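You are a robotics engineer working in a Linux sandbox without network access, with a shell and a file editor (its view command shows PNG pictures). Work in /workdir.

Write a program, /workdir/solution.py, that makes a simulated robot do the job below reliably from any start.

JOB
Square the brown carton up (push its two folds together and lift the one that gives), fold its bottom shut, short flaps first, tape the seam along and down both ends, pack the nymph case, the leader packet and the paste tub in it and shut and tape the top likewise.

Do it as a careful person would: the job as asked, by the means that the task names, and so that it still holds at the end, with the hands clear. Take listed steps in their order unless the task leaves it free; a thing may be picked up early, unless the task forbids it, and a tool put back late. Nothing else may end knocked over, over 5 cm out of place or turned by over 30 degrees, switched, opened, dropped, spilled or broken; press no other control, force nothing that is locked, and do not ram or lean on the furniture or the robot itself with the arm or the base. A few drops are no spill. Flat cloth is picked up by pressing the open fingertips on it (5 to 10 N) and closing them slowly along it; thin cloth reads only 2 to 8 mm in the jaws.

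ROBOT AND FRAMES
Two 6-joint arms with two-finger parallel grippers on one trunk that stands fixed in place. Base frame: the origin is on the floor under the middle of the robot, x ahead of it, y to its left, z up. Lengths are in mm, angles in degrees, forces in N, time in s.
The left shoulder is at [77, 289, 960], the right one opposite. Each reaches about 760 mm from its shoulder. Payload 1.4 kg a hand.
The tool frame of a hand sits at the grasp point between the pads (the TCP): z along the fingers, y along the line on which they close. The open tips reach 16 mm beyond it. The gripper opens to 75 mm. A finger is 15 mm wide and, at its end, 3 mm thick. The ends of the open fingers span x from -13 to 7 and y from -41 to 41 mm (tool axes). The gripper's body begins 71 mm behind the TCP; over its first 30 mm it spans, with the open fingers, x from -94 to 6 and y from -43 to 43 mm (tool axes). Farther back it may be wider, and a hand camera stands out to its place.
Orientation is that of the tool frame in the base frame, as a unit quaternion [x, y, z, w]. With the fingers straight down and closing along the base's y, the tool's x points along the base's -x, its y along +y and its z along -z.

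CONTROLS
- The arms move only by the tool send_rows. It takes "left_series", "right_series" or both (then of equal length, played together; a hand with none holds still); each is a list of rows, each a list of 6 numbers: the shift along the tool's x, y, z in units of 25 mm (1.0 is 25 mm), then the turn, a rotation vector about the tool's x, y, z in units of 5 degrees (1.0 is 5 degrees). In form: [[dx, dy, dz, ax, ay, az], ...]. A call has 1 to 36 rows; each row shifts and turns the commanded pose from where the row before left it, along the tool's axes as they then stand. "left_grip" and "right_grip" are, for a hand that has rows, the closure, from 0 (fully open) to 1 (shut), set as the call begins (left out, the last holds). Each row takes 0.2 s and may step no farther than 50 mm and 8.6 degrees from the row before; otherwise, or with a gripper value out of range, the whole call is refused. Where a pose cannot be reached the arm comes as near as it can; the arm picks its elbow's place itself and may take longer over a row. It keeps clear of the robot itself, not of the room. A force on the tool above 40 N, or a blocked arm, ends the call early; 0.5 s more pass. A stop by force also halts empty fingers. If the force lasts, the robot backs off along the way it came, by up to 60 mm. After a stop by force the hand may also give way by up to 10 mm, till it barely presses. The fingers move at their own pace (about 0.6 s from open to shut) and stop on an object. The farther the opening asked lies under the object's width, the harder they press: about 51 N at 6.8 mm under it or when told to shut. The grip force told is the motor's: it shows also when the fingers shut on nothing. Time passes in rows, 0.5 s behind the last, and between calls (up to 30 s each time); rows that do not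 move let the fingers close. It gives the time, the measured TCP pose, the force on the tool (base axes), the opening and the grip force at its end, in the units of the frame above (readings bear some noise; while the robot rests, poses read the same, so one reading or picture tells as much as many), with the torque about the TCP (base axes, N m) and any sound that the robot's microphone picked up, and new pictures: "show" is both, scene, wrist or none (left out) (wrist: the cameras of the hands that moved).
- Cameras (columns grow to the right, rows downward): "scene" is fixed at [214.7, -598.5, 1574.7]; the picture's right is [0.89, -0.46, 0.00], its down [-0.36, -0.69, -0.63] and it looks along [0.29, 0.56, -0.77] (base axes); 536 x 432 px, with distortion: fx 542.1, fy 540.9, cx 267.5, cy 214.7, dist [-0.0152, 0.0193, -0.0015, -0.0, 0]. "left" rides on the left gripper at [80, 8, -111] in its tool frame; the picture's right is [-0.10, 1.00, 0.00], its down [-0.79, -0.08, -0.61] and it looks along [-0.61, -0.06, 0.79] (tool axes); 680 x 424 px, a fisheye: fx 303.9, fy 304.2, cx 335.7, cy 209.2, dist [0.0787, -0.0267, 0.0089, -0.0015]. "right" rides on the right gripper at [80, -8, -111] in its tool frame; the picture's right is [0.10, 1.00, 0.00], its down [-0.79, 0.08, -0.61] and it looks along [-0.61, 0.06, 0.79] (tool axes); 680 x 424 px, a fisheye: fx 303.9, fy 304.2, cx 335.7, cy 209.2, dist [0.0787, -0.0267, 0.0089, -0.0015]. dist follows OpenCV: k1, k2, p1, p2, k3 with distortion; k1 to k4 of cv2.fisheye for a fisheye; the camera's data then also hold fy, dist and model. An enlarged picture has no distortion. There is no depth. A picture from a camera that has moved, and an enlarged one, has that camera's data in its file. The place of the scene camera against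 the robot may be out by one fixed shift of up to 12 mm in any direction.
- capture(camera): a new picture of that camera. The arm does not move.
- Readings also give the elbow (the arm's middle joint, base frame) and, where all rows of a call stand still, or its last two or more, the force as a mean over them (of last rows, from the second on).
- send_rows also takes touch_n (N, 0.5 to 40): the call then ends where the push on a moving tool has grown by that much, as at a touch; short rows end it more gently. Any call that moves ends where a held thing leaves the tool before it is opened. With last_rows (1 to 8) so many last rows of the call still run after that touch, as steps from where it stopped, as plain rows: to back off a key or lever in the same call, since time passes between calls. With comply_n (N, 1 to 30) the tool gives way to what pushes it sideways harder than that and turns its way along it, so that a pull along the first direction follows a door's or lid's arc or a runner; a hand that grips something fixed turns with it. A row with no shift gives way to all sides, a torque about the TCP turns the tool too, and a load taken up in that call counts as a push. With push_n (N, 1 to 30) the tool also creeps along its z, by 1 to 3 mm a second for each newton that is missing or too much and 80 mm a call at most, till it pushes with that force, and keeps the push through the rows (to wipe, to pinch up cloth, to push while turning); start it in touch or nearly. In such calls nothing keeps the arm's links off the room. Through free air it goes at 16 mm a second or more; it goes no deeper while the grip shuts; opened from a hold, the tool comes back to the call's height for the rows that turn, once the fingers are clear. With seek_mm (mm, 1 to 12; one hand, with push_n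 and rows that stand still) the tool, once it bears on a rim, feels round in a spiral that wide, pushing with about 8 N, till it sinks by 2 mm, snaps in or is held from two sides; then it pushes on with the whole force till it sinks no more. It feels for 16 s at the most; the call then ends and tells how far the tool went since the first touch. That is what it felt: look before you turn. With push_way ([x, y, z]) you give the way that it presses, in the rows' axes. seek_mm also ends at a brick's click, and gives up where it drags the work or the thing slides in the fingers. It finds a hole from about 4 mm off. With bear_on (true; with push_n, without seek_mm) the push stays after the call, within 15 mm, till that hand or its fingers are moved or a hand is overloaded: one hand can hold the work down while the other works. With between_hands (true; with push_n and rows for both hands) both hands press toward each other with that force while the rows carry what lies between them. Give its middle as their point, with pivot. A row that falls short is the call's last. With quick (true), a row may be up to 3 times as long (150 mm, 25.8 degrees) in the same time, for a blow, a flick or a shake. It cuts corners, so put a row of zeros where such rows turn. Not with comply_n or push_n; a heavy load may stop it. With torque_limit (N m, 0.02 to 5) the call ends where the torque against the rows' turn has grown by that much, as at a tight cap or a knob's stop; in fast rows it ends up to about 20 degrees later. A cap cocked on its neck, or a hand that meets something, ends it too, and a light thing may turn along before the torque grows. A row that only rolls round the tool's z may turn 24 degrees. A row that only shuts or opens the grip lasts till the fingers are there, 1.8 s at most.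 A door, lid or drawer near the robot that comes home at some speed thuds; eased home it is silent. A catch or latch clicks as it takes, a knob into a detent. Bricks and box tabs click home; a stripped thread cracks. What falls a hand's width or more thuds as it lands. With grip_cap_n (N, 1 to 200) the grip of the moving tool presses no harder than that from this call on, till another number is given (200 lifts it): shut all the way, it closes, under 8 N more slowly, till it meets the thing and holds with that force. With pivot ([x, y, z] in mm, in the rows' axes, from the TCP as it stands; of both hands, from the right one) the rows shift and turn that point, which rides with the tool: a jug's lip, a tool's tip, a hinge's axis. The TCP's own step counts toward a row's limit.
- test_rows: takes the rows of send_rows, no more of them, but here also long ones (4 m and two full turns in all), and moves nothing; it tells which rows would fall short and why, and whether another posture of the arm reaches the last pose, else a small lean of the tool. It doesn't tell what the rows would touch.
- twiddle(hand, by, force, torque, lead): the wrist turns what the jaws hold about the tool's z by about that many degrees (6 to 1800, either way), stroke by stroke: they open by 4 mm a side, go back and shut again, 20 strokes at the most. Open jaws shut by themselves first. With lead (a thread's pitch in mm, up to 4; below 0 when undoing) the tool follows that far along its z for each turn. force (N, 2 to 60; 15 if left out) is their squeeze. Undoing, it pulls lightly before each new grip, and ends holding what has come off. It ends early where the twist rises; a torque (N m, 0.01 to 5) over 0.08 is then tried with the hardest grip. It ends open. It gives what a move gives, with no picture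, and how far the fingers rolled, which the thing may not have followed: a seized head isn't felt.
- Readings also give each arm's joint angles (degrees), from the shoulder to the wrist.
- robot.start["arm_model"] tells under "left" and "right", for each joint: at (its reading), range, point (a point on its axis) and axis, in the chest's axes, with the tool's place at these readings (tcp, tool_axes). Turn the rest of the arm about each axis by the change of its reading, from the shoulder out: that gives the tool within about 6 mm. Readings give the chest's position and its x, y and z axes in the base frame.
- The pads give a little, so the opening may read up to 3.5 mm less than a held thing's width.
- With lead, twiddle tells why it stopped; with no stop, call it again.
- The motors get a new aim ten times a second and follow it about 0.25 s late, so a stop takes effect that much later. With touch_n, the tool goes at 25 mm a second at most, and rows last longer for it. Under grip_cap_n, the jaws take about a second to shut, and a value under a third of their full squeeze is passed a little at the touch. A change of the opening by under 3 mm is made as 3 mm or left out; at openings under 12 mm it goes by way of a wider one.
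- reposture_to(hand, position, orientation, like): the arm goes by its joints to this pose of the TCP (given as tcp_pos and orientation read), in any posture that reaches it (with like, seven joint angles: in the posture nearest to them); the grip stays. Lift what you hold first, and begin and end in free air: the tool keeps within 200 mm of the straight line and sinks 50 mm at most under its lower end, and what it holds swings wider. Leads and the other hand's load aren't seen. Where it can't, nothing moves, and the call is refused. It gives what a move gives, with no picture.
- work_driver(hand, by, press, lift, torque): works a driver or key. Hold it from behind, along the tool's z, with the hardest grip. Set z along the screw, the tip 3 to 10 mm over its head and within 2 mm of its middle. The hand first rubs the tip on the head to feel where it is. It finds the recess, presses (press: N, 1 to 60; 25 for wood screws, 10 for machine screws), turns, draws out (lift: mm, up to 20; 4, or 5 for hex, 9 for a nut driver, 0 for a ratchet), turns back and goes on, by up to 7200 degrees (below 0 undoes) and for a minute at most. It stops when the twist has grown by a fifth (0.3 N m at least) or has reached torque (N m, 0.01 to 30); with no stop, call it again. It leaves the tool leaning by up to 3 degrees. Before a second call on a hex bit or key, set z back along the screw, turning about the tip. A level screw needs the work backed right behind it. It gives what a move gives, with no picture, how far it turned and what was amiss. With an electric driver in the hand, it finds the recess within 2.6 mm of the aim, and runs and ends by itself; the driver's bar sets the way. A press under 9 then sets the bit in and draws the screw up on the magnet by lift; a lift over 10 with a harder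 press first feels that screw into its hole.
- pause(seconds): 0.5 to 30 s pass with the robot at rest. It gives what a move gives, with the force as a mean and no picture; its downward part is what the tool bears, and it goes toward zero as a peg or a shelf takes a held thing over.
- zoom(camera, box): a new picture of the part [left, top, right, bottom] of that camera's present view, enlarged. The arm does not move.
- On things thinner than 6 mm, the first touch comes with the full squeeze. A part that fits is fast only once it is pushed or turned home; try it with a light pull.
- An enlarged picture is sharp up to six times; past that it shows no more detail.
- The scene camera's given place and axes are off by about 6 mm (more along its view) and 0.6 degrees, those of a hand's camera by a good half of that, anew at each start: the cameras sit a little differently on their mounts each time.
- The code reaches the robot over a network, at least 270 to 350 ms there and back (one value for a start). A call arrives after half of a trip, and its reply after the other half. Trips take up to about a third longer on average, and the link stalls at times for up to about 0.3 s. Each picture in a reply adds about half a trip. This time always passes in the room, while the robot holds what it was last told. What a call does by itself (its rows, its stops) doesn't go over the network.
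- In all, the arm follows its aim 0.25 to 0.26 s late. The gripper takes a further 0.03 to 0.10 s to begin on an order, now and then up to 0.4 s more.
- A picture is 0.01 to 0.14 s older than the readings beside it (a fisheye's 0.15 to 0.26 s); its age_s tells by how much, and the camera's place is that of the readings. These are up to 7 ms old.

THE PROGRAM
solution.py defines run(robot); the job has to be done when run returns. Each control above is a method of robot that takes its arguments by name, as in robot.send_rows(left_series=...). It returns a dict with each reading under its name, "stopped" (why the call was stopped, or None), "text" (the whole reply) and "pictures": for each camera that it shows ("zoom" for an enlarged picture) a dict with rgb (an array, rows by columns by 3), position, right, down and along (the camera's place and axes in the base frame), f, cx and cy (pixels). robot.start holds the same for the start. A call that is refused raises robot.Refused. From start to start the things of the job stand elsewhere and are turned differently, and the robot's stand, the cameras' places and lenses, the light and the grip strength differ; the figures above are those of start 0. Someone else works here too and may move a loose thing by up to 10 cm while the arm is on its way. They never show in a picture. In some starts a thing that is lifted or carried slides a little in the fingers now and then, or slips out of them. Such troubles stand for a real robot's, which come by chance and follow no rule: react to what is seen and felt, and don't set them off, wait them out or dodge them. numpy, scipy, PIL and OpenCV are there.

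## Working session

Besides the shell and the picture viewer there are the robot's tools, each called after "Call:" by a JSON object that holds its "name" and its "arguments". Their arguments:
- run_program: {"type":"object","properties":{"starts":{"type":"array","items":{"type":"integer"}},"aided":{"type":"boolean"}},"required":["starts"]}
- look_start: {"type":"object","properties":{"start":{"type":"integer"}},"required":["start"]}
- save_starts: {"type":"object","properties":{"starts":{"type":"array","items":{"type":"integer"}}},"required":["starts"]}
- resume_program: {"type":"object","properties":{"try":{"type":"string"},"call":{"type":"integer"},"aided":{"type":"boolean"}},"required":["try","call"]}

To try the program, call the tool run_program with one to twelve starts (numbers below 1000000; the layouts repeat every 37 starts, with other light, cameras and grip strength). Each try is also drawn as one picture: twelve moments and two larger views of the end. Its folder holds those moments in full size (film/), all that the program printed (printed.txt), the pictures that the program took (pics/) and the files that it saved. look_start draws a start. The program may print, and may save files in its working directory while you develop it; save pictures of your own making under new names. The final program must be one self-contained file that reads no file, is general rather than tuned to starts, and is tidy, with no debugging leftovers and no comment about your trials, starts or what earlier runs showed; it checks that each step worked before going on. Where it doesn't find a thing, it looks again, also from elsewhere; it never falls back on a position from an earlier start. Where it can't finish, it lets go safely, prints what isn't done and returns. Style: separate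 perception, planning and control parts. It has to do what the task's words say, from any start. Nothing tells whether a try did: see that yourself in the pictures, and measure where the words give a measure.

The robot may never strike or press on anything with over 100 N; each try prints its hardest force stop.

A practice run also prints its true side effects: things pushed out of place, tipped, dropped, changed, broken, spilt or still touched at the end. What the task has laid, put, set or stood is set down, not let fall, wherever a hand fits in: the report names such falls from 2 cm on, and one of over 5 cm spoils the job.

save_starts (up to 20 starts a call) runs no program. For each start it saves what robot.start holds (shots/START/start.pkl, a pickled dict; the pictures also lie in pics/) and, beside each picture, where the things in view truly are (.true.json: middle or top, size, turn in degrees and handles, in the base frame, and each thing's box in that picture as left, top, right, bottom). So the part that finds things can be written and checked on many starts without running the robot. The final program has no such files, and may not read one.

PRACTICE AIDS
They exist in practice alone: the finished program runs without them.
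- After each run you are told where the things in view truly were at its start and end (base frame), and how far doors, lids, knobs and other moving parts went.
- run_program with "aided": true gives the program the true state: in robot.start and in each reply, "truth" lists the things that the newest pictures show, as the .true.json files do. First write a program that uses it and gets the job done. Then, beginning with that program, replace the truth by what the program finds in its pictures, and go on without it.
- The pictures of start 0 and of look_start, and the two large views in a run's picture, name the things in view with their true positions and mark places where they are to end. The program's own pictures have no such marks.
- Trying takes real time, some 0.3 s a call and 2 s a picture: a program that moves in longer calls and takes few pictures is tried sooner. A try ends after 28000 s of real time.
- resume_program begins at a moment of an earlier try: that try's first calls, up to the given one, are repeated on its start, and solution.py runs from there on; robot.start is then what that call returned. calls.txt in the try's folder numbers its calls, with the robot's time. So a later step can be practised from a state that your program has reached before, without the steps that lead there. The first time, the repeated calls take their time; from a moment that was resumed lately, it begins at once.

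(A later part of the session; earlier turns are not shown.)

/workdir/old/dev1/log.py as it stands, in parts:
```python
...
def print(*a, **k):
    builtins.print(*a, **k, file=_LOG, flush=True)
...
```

```bash
cd /workdir && grep -n "near" dev/fit.py | head -20 && cat fin.sh && ls
```

```text
10:    nearest = depth.min(1)
11:    return np.where(nearest < 1e6, depth.argmin(1), -1), nearest
50:        (inner, outer), (near, far) = (a.reshape(2, -1) for a in first_hits(pos(camera), rays, faces))
189:        """Draws the outlines to the edges that lie near them."""
#!/bin/bash
# the final build
cd /workdir; python3 - <<'P'
import re
parts=[open(f'dev/{n}.py').read().strip('\n') for n in 'head geo things cam shapes fit eyes plan rig job run'.split()]
s=parts[0]+'\n'+'\n\n\n'.join(parts[1:])+'\n'
s=''.join(l for l in s.splitlines(True) if '#DEV' not in l)
s=re.sub(r'\n{4,}','\n\n\n',s)
open('solution.py','w').write(s)
P
python3 -m py_compile solution.py
__pycache__
a.py
an1.py
an2.py
an3.py
b.sh
bad.py
cal.pkl
clear.py
clr.py
clr2.py
data.py
dev
dr.py
dry.py
e1.py
ed.py
env.py
err.pkl
fin.sh
fv.py
hs.py
k1.py
k10.py
k11.py
k12.py
k13.py
k14.py
k15.py
k16.py
k17.py
k18.py
k19.py
k2.py
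k20.py
k21.py
k22.py
k23.py
k3.py
k4.py
k5.py
k6.py
k7.py
k8.py
k9.py
kin_test.py
kin_test2.py
layouts.py
lg.sh
mk.sh
montage.py
o1.txt
old
ortho.py
p.py
pics
pr.sh
pv.py
res.py
rp.py
rq.py
runs
ry.py
shots
sl.sh
sm.py
solution.py
st.py
start0
t1.py
t10.py
t11.py
t12.py
t13.py
t14.pkl
t14.py
t15.py
t16.py
t17.out
t17.py
t18.py
t186.py
t19.py
t2.py
t20.py
t21.py
t221.py
t3.py
t4.py
t5.py
t6.py
t7.out
t7.py
t8.py
t9.out
t9.py
t9s.py
tab.py
tab2.py
tc.py
teal.pkl
tol.py
tol2.py
tv.py
v1.py
v2.py
view
```

```bash
cd /workdir && sed -n 36,64p dev/fit.py
```

```text
        self.keep(view.sees(view.project(self.points(faces), camera)))
        self.inner = self.outer = self.face
        if len(self):
            self.keep_visible(camera, faces, tint)

    def __len__(self):
        return len(self.face)

    def keep(self, chosen):
        self.face, self.side, self.share = self.face[chosen], self.side[chosen], self.share[chosen]

    def keep_visible(self, camera, faces, tint):
        pixels, normals = self.image(faces, camera)
        rays = self.view.rays(np.vstack([pixels - 0.8 * normals, pixels + 0.8 * normals]), camera)
        (inner, outer), (near, far) = (a.reshape(2, -1) for a in first_hits(pos(camera), rays, faces))
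        depth = np.linalg.norm(self.points(faces) - pos(camera), axis=1)
        ways = face_normals(faces)
        bent = np.abs((ways[inner] * ways[outer]).sum(1)) < cos(35)
        joined = np.abs(far - depth) < 3 + 0.012 * depth
        shows = np.where(joined, (bent | (tint[inner] != tint[outer])) & (inner > outer), far > depth)
        chosen = (inner == self.face) & shows
        self.keep(chosen)
        self.inner, self.outer = tint[inner[chosen]], np.where(outer < 0, PLAIN, tint[outer])[chosen]

    def points(self, faces, further=0.0):
        start, end = faces[self.face, self.side], faces[self.face, (self.side + 1) % 4]
        return start + (self.share + further)[:, None] * (end - start)

    def image(self, faces, camera):
```

```bash
cd /workdir && sed -i 's/(inner, outer), (near, far) = /(inner, outer), (_, far) = /' dev/fit.py && ./fin.sh && wc solution.py && md5sum solution.py && cp solution.py old/final_v2.py && python3 -c "
for s in (333,352,364,366,367,368,369,301,307,312,319,325): print(s, s%37)"
```

```text
  2406  14182 112947 solution.py
636a9cdb4e8f4a6b6a1b1dd7e7f6b639  solution.py
333 0
352 19
364 31
366 33
367 34
368 35
369 36
301 5
307 11
312 16
319 23
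325 29
```

Call:
{"name": "run_program", "arguments": {"starts": [333,352,364,366,301,312]}}

```text
start 333: the program ran to its end; ended at 1276 s after 554 calls; force stops 0; side effects: none; picture: runs/102_start333/film.png
truly, at the start (base frame, mm): nymph case middle [622.0, -329.0, 743.0], turned -147.0 degrees; brown carton inside top [495.0, 80.0, 803.0], turned -90.0 degrees; leader packet middle [481.0, -345.0, 744.0], turned 33.0 degrees; paste tub middle [418.0, -247.0, 746.0], turned 153.0 degrees; brown carton left bottom flap middle [458.0, 110.0, 738.0], turned to 0.0 degrees (shut 90.0, open 0.0); brown carton front bottom flap middle [454.0, 80.0, 732.0], turned to 0.0 degrees (shut 90.0, open 0.0); brown carton left wall middle [535.0, 110.0, 738.0], turned to 2.0 degrees (shut 90.0, open 0.0); brown carton back bottom flap middle [454.0, -60.0, 741.0], turned to 0.0 degrees (shut 90.0, open 0.0); spool nut middle [560.0, -655.0, 775.0], turned -90.0 degrees; brown carton right bottom flap middle [458.0, -90.0, 734.0], turned to -0.0 degrees (shut 90.0, open 0.0); reel spool middle [560.0, -655.0, 759.0], turned -130.0 degrees; scrap tray middle [560.0, -455.0, 741.0], turned -87.0 degrees; brown carton back wall middle [535.0, -60.0, 741.0], turned to 178.0 degrees (shut 90.0, open 0.0); reel frame middle [566.0, -655.0, 754.0], turned -90.0 degrees; brown carton left top flap middle [612.0, 110.0, 738.0], turned to 0.0 degrees (shut 90.0, open 0.0); brown carton right wall middle [535.0, -90.0, 734.0], turned to 2.0 degrees (shut 90.0, open 0.0)
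truly, at the end (base frame, mm): brown carton middle [411.0, 78.0, 777.0], turned 28.0 degrees; red tape gun middle [556.0, 309.0, 759.0], turned -2.0 degrees; scrap tray middle [560.0, -455.0, 741.0], turned -87.0 degrees; brown carton front top flap middle [428.0, 46.0, 823.0], turned to 90.5 degrees (shut 90.0, open 0.0); brown carton left wall middle [357.0, -32.0, 777.0], turned to 87.4 degrees (shut 90.0, open 0.0); brown carton left top flap middle [388.0, -14.0, 814.0], turned to 98.7 degrees (shut 90.0, open 0.0)
truly, parts that move: brown carton left bottom flap turns from 90 (shut) to 0 (open) degrees: 0 at the start, 0 to 154 on the way, 89.7 at the end; brown carton front bottom flap turns from 90 (shut) to 0 (open) degrees: 0 at the start, -2.7 to 90.5 on the way, 90 at the end; brown carton left wall turns from 90 (shut) to 0 (open) degrees: 2 at the start, 2 to 135 on the way, 87.4 at the end; brown carton back bottom flap turns from 90 (shut) to 0 (open) degrees: 0 at the start, -20 to 90.4 on the way, 90 at the end; brown carton right bottom flap turns from 90 (shut) to 0 (open) degrees: -0 at the start, -0 to 153.8 on the way, 90.3 at the end; brown carton back wall turns from 90 (shut) to 0 (open) degrees: 178 at the start, 45 to 178 on the way, 92.6 at the end; brown carton left top flap turns from 90 (shut) to 0 (open) degrees: 0 at the start, 0 to 162.7 on the way, 98.7 at the end; brown carton right wall turns from 90 (shut) to 0 (open) degrees: 2 at the start, 2 to 135 on the way, 87.4 at the end
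The carton is packed, shut and taped at both ends.

start 352: the program ran to its end; ended at 1345 s after 599 calls; force stops 0; side effects: none; picture: runs/102_start352/film.png
truly, at the start (base frame, mm): brown carton middle [535.0, 130.0, 732.0], turned -90.0 degrees; nymph case middle [444.0, -172.0, 743.0], turned -100.0 degrees; brown carton inside top [495.0, 130.0, 803.0], turned -90.0 degrees; leader packet middle [559.0, -257.0, 744.0], turned 84.0 degrees; paste tub middle [560.0, -153.0, 746.0], turned 114.0 degrees; brown carton left bottom flap middle [458.0, 160.0, 738.0], turned to 0.0 degrees (shut 90.0, open 0.0); brown carton front bottom flap middle [454.0, 130.0, 732.0], turned to 0.0 degrees (shut 90.0, open 0.0); brown carton left wall middle [535.0, 160.0, 738.0], turned to 2.0 degrees (shut 90.0, open 0.0); brown carton back bottom flap middle [454.0, -10.0, 741.0], turned to 0.0 degrees (shut 90.0, open 0.0); brown carton right bottom flap middle [458.0, -40.0, 734.0], turned to -0.0 degrees (shut 90.0, open 0.0); brown carton back wall middle [535.0, -10.0, 741.0], turned to 178.0 degrees (shut 90.0, open 0.0); brown carton left top flap middle [612.0, 160.0, 738.0], turned to 0.0 degrees (shut 90.0, open 0.0); brown carton front top flap middle [616.0, 130.0, 732.0], turned to 0.0 degrees (shut 90.0, open 0.0); brown carton back top flap middle [616.0, -10.0, 741.0], turned to 0.0 degrees (shut 90.0, open 0.0); red tape gun middle [554.0, 365.0, 759.0], turned 0.0 degrees; scrap tray middle [560.0, -405.0, 741.0], turned -87.0 degrees
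truly, at the end (base frame, mm): brown carton middle [417.0, 83.0, 777.0], turned 27.0 degrees; red tape gun middle [551.0, 360.0, 759.0], turned -3.0 degrees; scrap tray middle [560.0, -405.0, 741.0], turned -87.0 degrees; brown carton front top flap middle [434.0, 52.0, 823.0], turned to 90.4 degrees (shut 90.0, open 0.0); spool nut middle [560.0, -605.0, 775.0], turned -90.0 degrees; brown carton left top flap middle [389.0, -14.0, 816.0], turned to 95.3 degrees (shut 90.0, open 0.0); brown carton left wall middle [357.0, -29.0, 777.0], turned to 92.5 degrees (shut 90.0, open 0.0); reel spool middle [560.0, -605.0, 759.0], turned -130.0 degrees
truly, parts that move: brown carton left bottom flap turns from 90 (shut) to 0 (open) degrees: 0 at the start, 0 to 156.5 on the way, 89.7 at the end; brown carton front bottom flap turns from 90 (shut) to 0 (open) degrees: 0 at the start, -6.6 to 90.4 on the way, 90 at the end; brown carton left wall turns from 90 (shut) to 0 (open) degrees: 2 at the start, 2 to 135 on the way, 92.5 at the end; brown carton back bottom flap turns from 90 (shut) to 0 (open) degrees: 0 at the start, -16.5 to 90 on the way, 90 at the end; brown carton right bottom flap turns from 90 (shut) to 0 (open) degrees: -0 at the start, -0 to 145.1 on the way, 89.7 at the end; brown carton back wall turns from 90 (shut) to 0 (open) degrees: 178 at the start, 45 to 178 on the way, 87.5 at the end; brown carton left top flap turns from 90 (shut) to 0 (open) degrees: 0 at the start, 0 to 157.4 on the way, 95.3 at the end; brown carton front top flap turns from 90 (shut) to 0 (open) degrees: 0 at the start, -11.9 to 90.5 on the way, 90.4 at the end
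The carton is packed, shut and taped at both ends.

start 364: the program ran to its end; ended at 1403 s after 621 calls; force stops 0; side effects: none; picture: runs/102_start364/film.png
truly, at the start (base frame, mm): brown carton middle [472.0, 224.0, 732.0], turned -97.0 degrees; nymph case middle [737.0, -190.0, 743.0], turned -146.0 degrees; brown carton inside top [432.0, 229.0, 803.0], turned -97.0 degrees; leader packet middle [566.0, -130.0, 744.0], turned -159.0 degrees; paste tub middle [610.0, -4.0, 746.0], turned 34.0 degrees; brown carton left bottom flap middle [398.0, 263.0, 738.0], turned to 0.0 degrees (shut 90.0, open 0.0); brown carton front bottom flap middle [391.0, 234.0, 732.0], turned to 0.0 degrees (shut 90.0, open 0.0); spool nut middle [560.0, -505.0, 775.0], turned -90.0 degrees; reel spool middle [560.0, -505.0, 759.0], turned -130.0 degrees; brown carton back bottom flap middle [374.0, 95.0, 741.0], turned to 0.0 degrees (shut 90.0, open 0.0); brown carton left wall middle [475.0, 254.0, 738.0], turned to 2.0 degrees (shut 90.0, open 0.0); reel frame middle [566.0, -505.0, 754.0], turned -90.0 degrees; brown carton right bottom flap middle [374.0, 65.0, 734.0], turned to -0.0 degrees (shut 90.0, open 0.0); brown carton back wall middle [454.0, 85.0, 741.0], turned to 178.0 degrees (shut 90.0, open 0.0); brown carton right wall middle [451.0, 55.0, 734.0], turned to 2.0 degrees (shut 90.0, open 0.0); scrap tray middle [560.0, -305.0, 741.0], turned -87.0 degrees
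truly, at the end (base frame, mm): brown carton middle [418.0, 74.0, 777.0], turned 29.0 degrees; spool nut middle [560.0, -505.0, 775.0], turned -90.0 degrees; reel spool middle [560.0, -505.0, 759.0], turned -130.0 degrees; scrap tray middle [560.0, -305.0, 741.0], turned -87.0 degrees; reel frame middle [566.0, -505.0, 754.0], turned -90.0 degrees; brown carton front top flap middle [435.0, 42.0, 823.0], turned to 90.6 degrees (shut 90.0, open 0.0); brown carton left wall middle [366.0, -38.0, 777.0], turned to 87.6 degrees (shut 90.0, open 0.0); brown carton left top flap middle [396.0, -19.0, 813.0], turned to 99.2 degrees (shut 90.0, open 0.0)
truly, parts that move: brown carton left bottom flap turns from 90 (shut) to 0 (open) degrees: 0 at the start, 0 to 152.1 on the way, 89.7 at the end; brown carton front bottom flap turns from 90 (shut) to 0 (open) degrees: 0 at the start, -3.1 to 90.5 on the way, 90 at the end; brown carton back bottom flap turns from 90 (shut) to 0 (open) degrees: 0 at the start, -15.3 to 90.4 on the way, 90 at the end; brown carton left wall turns from 90 (shut) to 0 (open) degrees: 2 at the start, 2 to 135 on the way, 87.6 at the end; brown carton right bottom flap turns from 90 (shut) to 0 (open) degrees: -0 at the start, -0 to 158.7 on the way, 93.5 at the end; brown carton back wall turns from 90 (shut) to 0 (open) degrees: 178 at the start, 45 to 178 on the way, 92.4 at the end; brown carton right wall turns from 90 (shut) to 0 (open) degrees: 2 at the start, 2 to 135 on the way, 87.6 at the end; brown carton left top flap turns from 90 (shut) to 0 (open) degrees: 0 at the start, 0 to 163.3 on the way, 99.2 at the end
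The carton is packed, shut and taped at both ends.

start 366: the program ran to its end; ended at 1288 s after 568 calls; force stops 0; side effects: none; picture: runs/102_start366/film.png
truly, at the start (base frame, mm): brown carton middle [546.0, 252.0, 732.0], turned -99.0 degrees; nymph case middle [676.0, -117.0, 743.0], turned 23.0 degrees; brown carton inside top [507.0, 258.0, 803.0], turned -99.0 degrees; leader packet middle [494.0, -115.0, 744.0], turned -86.0 degrees; paste tub middle [417.0, -92.0, 746.0], turned 114.0 degrees; spool nut middle [560.0, -505.0, 775.0], turned -90.0 degrees; brown carton back bottom flap middle [444.0, 126.0, 741.0], turned to 0.0 degrees (shut 90.0, open 0.0); brown carton front bottom flap middle [465.0, 264.0, 732.0], turned to 0.0 degrees (shut 90.0, open 0.0); brown carton left bottom flap middle [474.0, 293.0, 738.0], turned to 0.0 degrees (shut 90.0, open 0.0); reel spool middle [560.0, -505.0, 759.0], turned -130.0 degrees; brown carton right bottom flap middle [443.0, 96.0, 734.0], turned to -0.0 degrees (shut 90.0, open 0.0); reel frame middle [566.0, -505.0, 754.0], turned -90.0 degrees; brown carton back wall middle [524.0, 114.0, 741.0], turned to 178.0 degrees (shut 90.0, open 0.0); brown carton left wall middle [550.0, 282.0, 738.0], turned to 2.0 degrees (shut 90.0, open 0.0); scrap tray middle [560.0, -305.0, 741.0], turned -87.0 degrees; brown carton right wall middle [520.0, 84.0, 734.0], turned to 2.0 degrees (shut 90.0, open 0.0)
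truly, at the end (base frame, mm): brown carton middle [411.0, 70.0, 777.0], turned 29.0 degrees; reel spool middle [560.0, -505.0, 759.0], turned -130.0 degrees; scrap tray middle [560.0, -305.0, 741.0], turned -87.0 degrees; reel frame middle [566.0, -505.0, 754.0], turned -90.0 degrees; brown carton left top flap middle [389.0, -23.0, 818.0], turned to 92.1 degrees (shut 90.0, open 0.0); brown carton front top flap middle [428.0, 39.0, 823.0], turned to 90.4 degrees (shut 90.0, open 0.0); brown carton left wall middle [359.0, -41.0, 777.0], turned to 88.0 degrees (shut 90.0, open 0.0); red tape gun middle [592.0, 481.0, 759.0], turned -11.0 degrees
truly, parts that move: brown carton back bottom flap turns from 90 (shut) to 0 (open) degrees: 0 at the start, -18.5 to 90.3 on the way, 90 at the end; brown carton front bottom flap turns from 90 (shut) to 0 (open) degrees: 0 at the start, -7.3 to 90.5 on the way, 90 at the end; brown carton left bottom flap turns from 90 (shut) to 0 (open) degrees: 0 at the start, 0 to 154.4 on the way, 89.7 at the end; brown carton right bottom flap turns from 90 (shut) to 0 (open) degrees: -0 at the start, -0 to 145 on the way, 89.7 at the end; brown carton back wall turns from 90 (shut) to 0 (open) degrees: 178 at the start, 45 to 178 on the way, 92 at the end; brown carton left wall turns from 90 (shut) to 0 (open) degrees: 2 at the start, 2 to 135 on the way, 88 at the end; brown carton right wall turns from 90 (shut) to 0 (open) degrees: 2 at the start, 2 to 135 on the way, 88 at the end; brown carton back top flap turns from 90 (shut) to 0 (open) degrees: 0 at the start, -12.8 to 90.5 on the way, 90.5 at the end
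The carton is packed, shut and taped at both ends.

start 301: the program ran to its end; ended at 1256 s after 548 calls; force stops 0; side effects: none; picture: runs/102_start301/film.png
truly, at the start (base frame, mm): nymph case middle [674.0, -245.0, 743.0], turned -110.0 degrees; brown carton inside top [427.0, 104.0, 803.0], turned -76.0 degrees; leader packet middle [564.0, -214.0, 744.0], turned 142.0 degrees; paste tub middle [338.0, -233.0, 746.0], turned 150.0 degrees; brown carton left bottom flap middle [383.0, 125.0, 738.0], turned to 0.0 degrees (shut 90.0, open 0.0); brown carton front bottom flap middle [386.0, 94.0, 732.0], turned to 0.0 degrees (shut 90.0, open 0.0); brown carton left wall middle [458.0, 143.0, 738.0], turned to 2.0 degrees (shut 90.0, open 0.0); brown carton left top flap middle [534.0, 161.0, 738.0], turned to 0.0 degrees (shut 90.0, open 0.0); brown carton front top flap middle [544.0, 132.0, 732.0], turned to 0.0 degrees (shut 90.0, open 0.0); brown carton back bottom flap middle [419.0, -42.0, 741.0], turned to 0.0 degrees (shut 90.0, open 0.0); brown carton back wall middle [498.0, -23.0, 741.0], turned to 178.0 degrees (shut 90.0, open 0.0); brown carton right bottom flap middle [430.0, -70.0, 734.0], turned to -0.0 degrees (shut 90.0, open 0.0); brown carton back top flap middle [577.0, -4.0, 741.0], turned to 0.0 degrees (shut 90.0, open 0.0); spool nut middle [510.0, -555.0, 775.0], turned -90.0 degrees; reel spool middle [510.0, -555.0, 759.0], turned -130.0 degrees; red tape gun middle [526.0, 428.0, 759.0], turned -2.0 degrees
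truly, at the end (base frame, mm): brown carton middle [370.0, 90.0, 777.0], turned 31.0 degrees; brown carton inside top [407.0, 28.0, 738.0], turned 31.0 degrees; scrap tray middle [510.0, -355.0, 741.0], turned -87.0 degrees; red tape gun middle [526.0, 426.0, 759.0], turned 0.0 degrees; spool nut middle [510.0, -555.0, 775.0], turned -90.0 degrees; brown carton front top flap middle [388.0, 59.0, 823.0], turned to 90.5 degrees (shut 90.0, open 0.0); reel spool middle [510.0, -555.0, 759.0], turned -130.0 degrees; reel frame middle [516.0, -555.0, 754.0], turned -90.0 degrees; brown carton right top flap middle [466.0, 63.0, 818.0], turned to 92.1 degrees (shut 90.0, open 0.0); brown carton left top flap middle [352.0, -4.0, 815.0], turned to 96.7 degrees (shut 90.0, open 0.0); brown carton left wall middle [322.0, -24.0, 777.0], turned to 87.8 degrees (shut 90.0, open 0.0); brown carton right wall middle [496.0, 83.0, 777.0], turned to 87.8 degrees (shut 90.0, open 0.0)
truly, parts that move: brown carton left bottom flap turns from 90 (shut) to 0 (open) degrees: 0 at the start, 0 to 145.3 on the way, 89.7 at the end; brown carton front bottom flap turns from 90 (shut) to 0 (open) degrees: 0 at the start, -2.6 to 90.4 on the way, 90 at the end; brown carton left wall turns from 90 (shut) to 0 (open) degrees: 2 at the start, 2 to 135 on the way, 87.8 at the end; brown carton left top flap turns from 90 (shut) to 0 (open) degrees: 0 at the start, 0 to 159.5 on the way, 96.7 at the end; brown carton front top flap turns from 90 (shut) to 0 (open) degrees: 0 at the start, -12.6 to 90.6 on the way, 90.5 at the end; brown carton back bottom flap turns from 90 (shut) to 0 (open) degrees: 0 at the start, -19.8 to 90.2 on the way, 90 at the end; brown carton back wall turns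 from 90 (shut) to 0 (open) degrees: 178 at the start, 45 to 178 on the way, 92.2 at the end; brown carton right bottom flap turns from 90 (shut) to 0 (open) degrees: -0 at the start, -0 to 152.8 on the way, 89.8 at the end
The carton is packed, shut and taped at both ends.

start 312: the program ran to its end; ended at 1168 s after 511 calls; force stops 0; side effects: none; picture: runs/102_start312/film.png
truly, at the start (base frame, mm): brown carton middle [435.0, 180.0, 732.0], turned -90.0 degrees; nymph case middle [541.0, -203.0, 743.0], turned 88.0 degrees; brown carton inside top [395.0, 180.0, 803.0], turned -90.0 degrees; leader packet middle [449.0, -127.0, 744.0], turned 157.0 degrees; paste tub middle [350.0, -242.0, 746.0], turned 60.0 degrees; brown carton front bottom flap middle [354.0, 180.0, 732.0], turned to 0.0 degrees (shut 90.0, open 0.0); brown carton left bottom flap middle [358.0, 210.0, 738.0], turned to 0.0 degrees (shut 90.0, open 0.0); brown carton back bottom flap middle [354.0, 40.0, 741.0], turned to 0.0 degrees (shut 90.0, open 0.0); brown carton left wall middle [435.0, 210.0, 738.0], turned to 2.0 degrees (shut 90.0, open 0.0); brown carton right bottom flap middle [358.0, 10.0, 734.0], turned to -0.0 degrees (shut 90.0, open 0.0); brown carton back wall middle [435.0, 40.0, 741.0], turned to 178.0 degrees (shut 90.0, open 0.0); spool nut middle [460.0, -555.0, 775.0], turned -90.0 degrees; brown carton right wall middle [435.0, 10.0, 734.0], turned to 2.0 degrees (shut 90.0, open 0.0); reel spool middle [460.0, -555.0, 759.0], turned -130.0 degrees; scrap tray middle [460.0, -355.0, 741.0], turned -87.0 degrees; reel frame middle [466.0, -555.0, 754.0], turned -90.0 degrees
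truly, at the end (base frame, mm): brown carton middle [367.0, 96.0, 777.0], turned 33.0 degrees; red tape gun middle [461.0, 416.0, 759.0], turned -1.0 degrees; scrap tray middle [460.0, -355.0, 741.0], turned -87.0 degrees; spool nut middle [460.0, -555.0, 775.0], turned -90.0 degrees; reel spool middle [460.0, -555.0, 759.0], turned -130.0 degrees; reel frame middle [466.0, -555.0, 754.0], turned -90.0 degrees; brown carton front top flap middle [386.0, 66.0, 823.0], turned to 90.3 degrees (shut 90.0, open 0.0); brown carton right top flap middle [465.0, 72.0, 819.0], turned to 90.4 degrees (shut 90.0, open 0.0); brown carton right wall middle [494.0, 93.0, 777.0], turned to 87.2 degrees (shut 90.0, open 0.0); brown carton left top flap middle [352.0, 3.0, 818.0], turned to 91.5 degrees (shut 90.0, open 0.0); brown carton left wall middle [323.0, -17.0, 777.0], turned to 87.2 degrees (shut 90.0, open 0.0)
truly, parts that move: brown carton front bottom flap turns from 90 (shut) to 0 (open) degrees: 0 at the start, -7.2 to 90.4 on the way, 90 at the end; brown carton left bottom flap turns from 90 (shut) to 0 (open) degrees: 0 at the start, 0 to 151.4 on the way, 89.7 at the end; brown carton back bottom flap turns from 90 (shut) to 0 (open) degrees: 0 at the start, -17.1 to 90.3 on the way, 90 at the end; brown carton left wall turns from 90 (shut) to 0 (open) degrees: 2 at the start, 2 to 135 on the way, 87.2 at the end; brown carton right bottom flap turns from 90 (shut) to 0 (open) degrees: -0 at the start, -0 to 146.1 on the way, 89.7 at the end; brown carton back wall turns from 90 (shut) to 0 (open) degrees: 178 at the start, 45 to 178 on the way, 92.8 at the end; brown carton right wall turns from 90 (shut) to 0 (open) degrees: 2 at the start, 2 to 135 on the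 way, 87.2 at the end; brown carton left top flap turns from 90 (shut) to 0 (open) degrees: 0 at the start, 0 to 151.3 on the way, 91.5 at the end
The carton is packed, shut and taped at both ends.
```

```bash
cd /workdir && for s in 333 352 364 366 301 312; do echo "== $s"; cat runs/102_start$s/printed.txt; ls runs/102_start$s/pics | wc -l; done; ls runs/102_start333 runs/102_start333/film
```

```text
== 333
The carton is packed, shut and taped at both ends.
230
== 352
The carton is packed, shut and taped at both ends.
246
== 364
The carton is packed, shut and taped at both ends.
266
== 366
The carton is packed, shut and taped at both ends.
232
== 301
The carton is packed, shut and taped at both ends.
230
== 312
The carton is packed, shut and taped at both ends.
216
runs/102_start333:
calls.txt
film
film.png
pics
printed.txt
solution.py

runs/102_start333/film:
00_0s.png
01_43s.png
02_81s.png
03_109s.png
04_161s.png
05_294s.png
06_422s.png
07_580s.png
08_801s.png
09_940s.png
10_1114s.png
11_1276s.png
```

View /workdir/runs/102_start333/film.png

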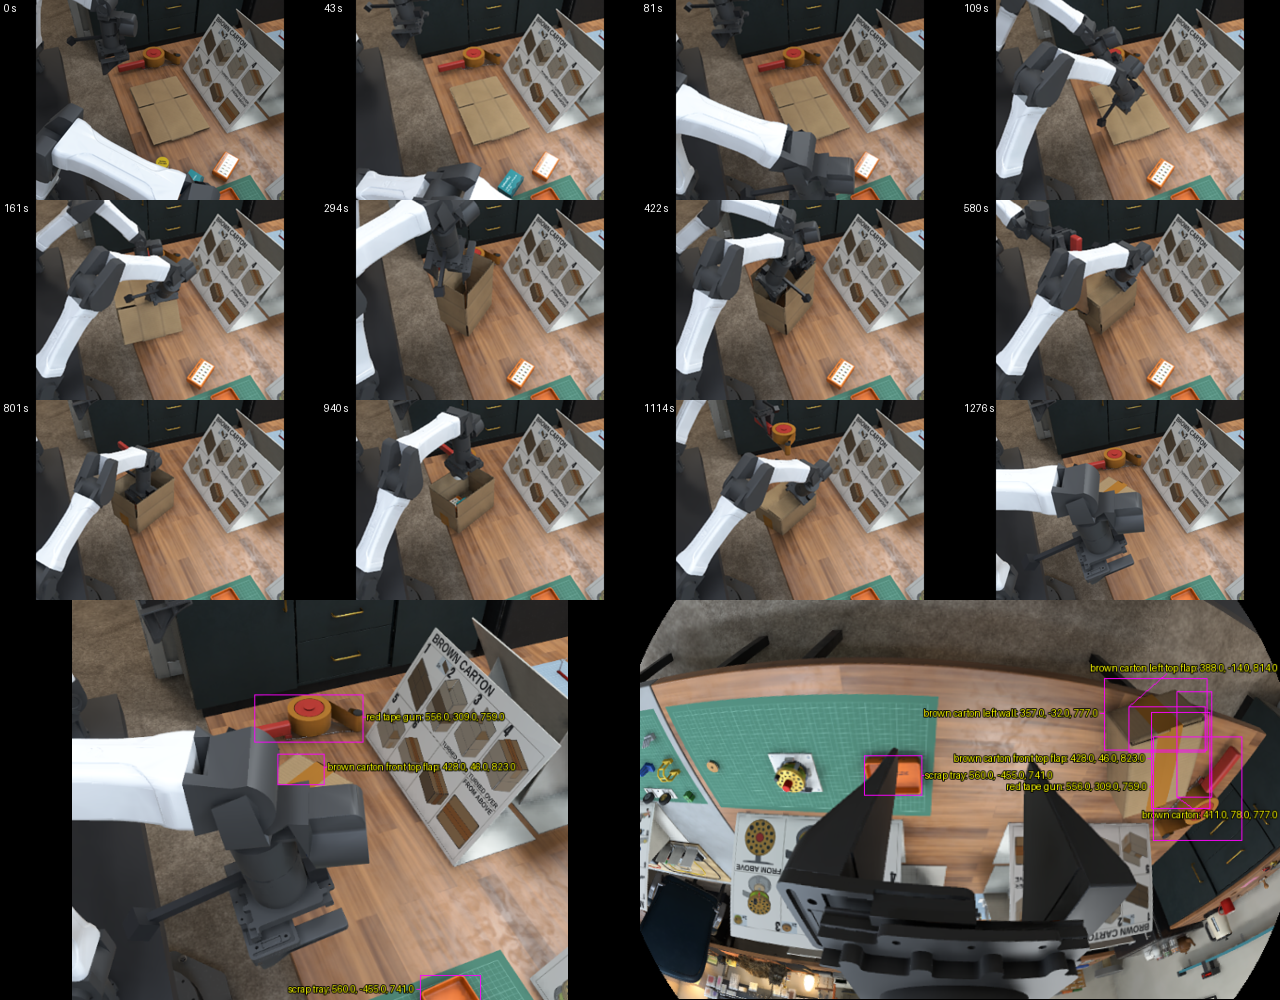

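```bash
cd /workdir && for s in 333 352 364 366 301 312; do echo "== $s"; ls runs/102_start$s/pics/*.png | tail -9 | xargs -n1 basename | tr '\n' ' '; echo; done; grep -n "def check_tape" -A45 dev/job.py | head -120; grep -n "def " dev/job.py
```

```text
== 333
555_right.png 559_right.png 561_right.png 582_left.png 583_right.png 585_left.png 588_left.png 592_left.png 602_left.png 
== 352
603_right.png 607_right.png 609_right.png 629_left.png 630_right.png 632_left.png 635_left.png 639_left.png 648_left.png 
== 364
626_right.png 630_right.png 632_right.png 653_left.png 654_right.png 656_left.png 658_left.png 663_left.png 673_left.png 
== 366
569_right.png 574_right.png 576_right.png 598_left.png 599_right.png 601_left.png 604_left.png 608_left.png 618_left.png 
== 301
553_right.png 557_right.png 559_right.png 579_left.png 580_right.png 583_left.png 585_left.png 589_left.png 598_left.png 
== 312
512_right.png 516_right.png 518_right.png 539_left.png 540_right.png 542_left.png 544_left.png 547_left.png 556_left.png 
6:def closure(width):
13:    def __init__(self, rig):
18:    def watch(self, poses):
25:    def overview(self, stations, hands=HANDS):
28:    def survey(self):
42:    def gun_footprint(self):
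45:    def see(self, what, finder, target, hands=HANDS):
55:    def see_lying(self, name, guess, hands):
58:    def see_flat(self):
62:    def see_gun(self):
66:    def see_item(self, name):
70:    def see_squared(self):
78:    def see_carton(self, *others, **changes):
82:        def finder(views):
88:    def see_tape(self):
94:    def room(self, points, beside=()):
107:    def __init__(self, rig, bench):
111:    def outline(self, name):
114:    def way_in(self, name, beside):
116:        def room(points):
121:    def drag_nearer(self, name):
132:    def pick(self, name, offset=0.0):
165:    def holding(self, name):
168:    def carry(self, name, *stations):
179:    def place_for(self, name, zone, grasp):
181:        def room(points):
186:    def set_down(self, name, B, grasp):
196:    def put_down(self):
200:    def set_aside(self, name, zone):
206:    def clear(self, zone):
234:    def lower(self, name):
248:    def centre(self, C):
256:    def leave_inside(self, name):
267:    def stow(self, name):
293:    def __init__(self, rig, bench):
300:    def take(self, grasp):
316:    def check(self, stopped):
325:    def release(self, U, grasp):
333:    def bearing(self, U, grasp):
336:    def lay(self, goal):
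352:    def lay_ready(self):
358:    def carry(self, *stations):
362:    def roller(self, C):
367:    def to(self, C, x, z, pitch, push=(0, 0), step=8.0, pressed=None, within=None):
384:    def sighted(self, resting=True, in_view=True):
401:    def tape(self):
413:    def up_near_end(self):
434:    def along_seam(self):
461:    def down_far_end(self):
483:    def leave_seam(self):
489:    def steady(self):
495:    def retreat(self):
507:    def put_down(self):
514:    def __init__(self, robot):
520:    def place(self, z, turned=0.0):
524:    def flat_place(self):
528:    def make_room(self):
535:    def fetch_flat(self):
559:    def meet_folds(self, F, height):
563:        def beside(clear, z):
579:    def open_folds(self, F, height):
584:        def squeeze(hand, force, lift=0.0):
588:        def span():
611:    def crease_corners(self, F, hinge):
620:    def square(self):
626:    def let_go(self):
632:    def raise_tube(self):
655:    def stand_up(self):
662:    def align(self, within=(13, 3.5)):
666:        def clamp(C, *how):
684:    def splay(self):
688:        def tips(y, z):
697:    def start_shorts(self):
718:    def fold_shorts(self):
740:    def fold_long(self, side, now):
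764:    def gather_longs(self):
768:        def tips(clear, lift):
778:    def fold_longs(self):
792:    def hold_longs(self):
803:    def tape_seam(self):
820:    def close_end(self):
833:    def close_bottom(self):
837:    def tip_over(self):
844:        def clamp(angle, force=0.0, clear=0.0, lift=0.0):
857:    def set_upright(self):
879:    def turn_over(self):
889:    def pack(self):
895:    def return_gun(self):
899:    def withdraw(self):
910:    def steps(self):
```

```bash
cd /workdir && sed -n 78,93p dev/job.py; sed -n 800,835p dev/job.py; sed -n 885,930p dev/job.py; cat montage.py
```

```text
    def see_carton(self, *others, **changes):
        """Finds the carton as it should be after these changes, or else in one of the other states."""
        guesses = self.carton._replace(**changes), *others

        def finder(views):
            return next(filter(None, (fit_carton(views, guess) for guess in guesses)), None)

        self.carton = self.see('carton', finder, pos(guesses[0].pose) + 30 * Z)
        return self.carton

    def see_tape(self):
        """The share of the near end, the seam and the far end that shows tape, once the carton has been seen."""
        C = self.carton.pose
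        behind = watching('left', apply(C, (HALF_LONG, 0, 20)), heading(C[:3, 0]) - 125, 55, 260)
        return tape_seen(self.views + self.watch({'left': behind}), self.carton)

        bench.carton = held or bench.carton
        return held is not None and held.shut()

    def tape_seam(self):
        """One go at taping."""
        rig, gun = self.rig, self.gun
        gun.lay_ready()
        try:
            if self.hold_longs() and gun.take(TAPING_GRASP):
                gun.tape()
                gun.put_down()
        except Dropped:
            rig.lift('left', 40)
        except Stuck:
            log('! tape', traceback.format_exc()[-400:].replace('\n', ' '))  #DEV
            gun.retreat()
            gun.put_down()
        if rig.tip('right', self.bench.carton.pose)[2] < 100:
            rig.lift('right', 110, step=20)

    def close_end(self):
        self.fold_shorts()
        heard = self.gun.laid = np.zeros(3, bool)
        for _ in range(4):
            self.fold_longs()
            self.align()
            self.tape_seam()
            if self.bench.see_carton(longs=(90.0, 90.0) if heard[1] else (55.0, 55.0)).shut():
                seen = self.bench.see_tape()
                if np.where(np.isnan(seen), heard, seen > np.where(heard, 0.4, 0.75)).all():
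                    return
        raise Stuck('the tape does not hold the seam')

    def close_bottom(self):
        self.start_shorts()
        self.close_end()
            else:
                return
        raise Stuck('the carton could not be turned over')

    def pack(self):
        self.splay()
        for name in (CASE, PACKET, TUB):
            self.items.stow(name)
        self.align()

    def return_gun(self):
        if self.gun.home is not None:
            self.gun.lay(self.gun.home)

    def withdraw(self):
        """Sets down what is held, lets go and parks both hands."""
        rig = self.rig
        for hand, put_down in (('right', self.items.put_down), ('left', self.gun.put_down)):
            with contextlib.suppress(Stuck):
                put_down()
            rig.grip(hand, 0.1)
            rig.lift(hand, np.clip(TABLE + 260 - rig.aim(hand)[2, 3], 0, 150))
            with contextlib.suppress(Stuck):
                rig.travel({hand: parked(hand)})

    def steps(self):
        return [('make room for the carton', self.make_room),
                ('square the carton up', self.square),
                ('stand it bottom up', self.stand_up),
                ('lay the tape gun ready', self.gun.lay_ready),
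                ('shut and tape the bottom', self.close_bottom),
                ('turn the carton over', self.turn_over),
                ('pack the items', self.pack),
                ('shut and tape the top', self.close_end)]

import sys, cv2, numpy as np
def montage(files, out, cols=4, scale=1.0, labels=None):
    ims=[]
    for i,f in enumerate(files):
        im=cv2.imread(f) if isinstance(f,str) else f
        im=cv2.resize(im,None,fx=scale,fy=scale,interpolation=cv2.INTER_AREA if scale<1 else cv2.INTER_CUBIC)
        if labels: cv2.putText(im,str(labels[i]),(3,16),cv2.FONT_HERSHEY_SIMPLEX,0.55,(0,255,255),2)
        ims.append(im)
    h=max(i.shape[0] for i in ims); w=max(i.shape[1] for i in ims)
    rows=(len(ims)+cols-1)//cols
    M=np.zeros((rows*h,cols*w,3),np.uint8)
    for i,im in enumerate(ims):
        M[(i//cols)*h:(i//cols)*h+im.shape[0],(i%cols)*w:(i%cols)*w+im.shape[1]]=im
    cv2.imwrite(out,M)
if __name__=='__main__':
    out=sys.argv[1]; cols=int(sys.argv[2]); sc=float(sys.argv[3]); fs=sys.argv[4:]
    montage(fs,out,cols,sc,[f.split('/')[-1][:-4] for f in fs])
```

```bash
cd /workdir && F=""; for s in 333 352 364 366 301 312; do F="$F $(ls runs/102_start$s/pics/*.png | tail -6 | head -3 | tr '\n' ' ')"; done; python3 montage.py view/a.png 3 0.7 $F
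```

```text
(no output)
```

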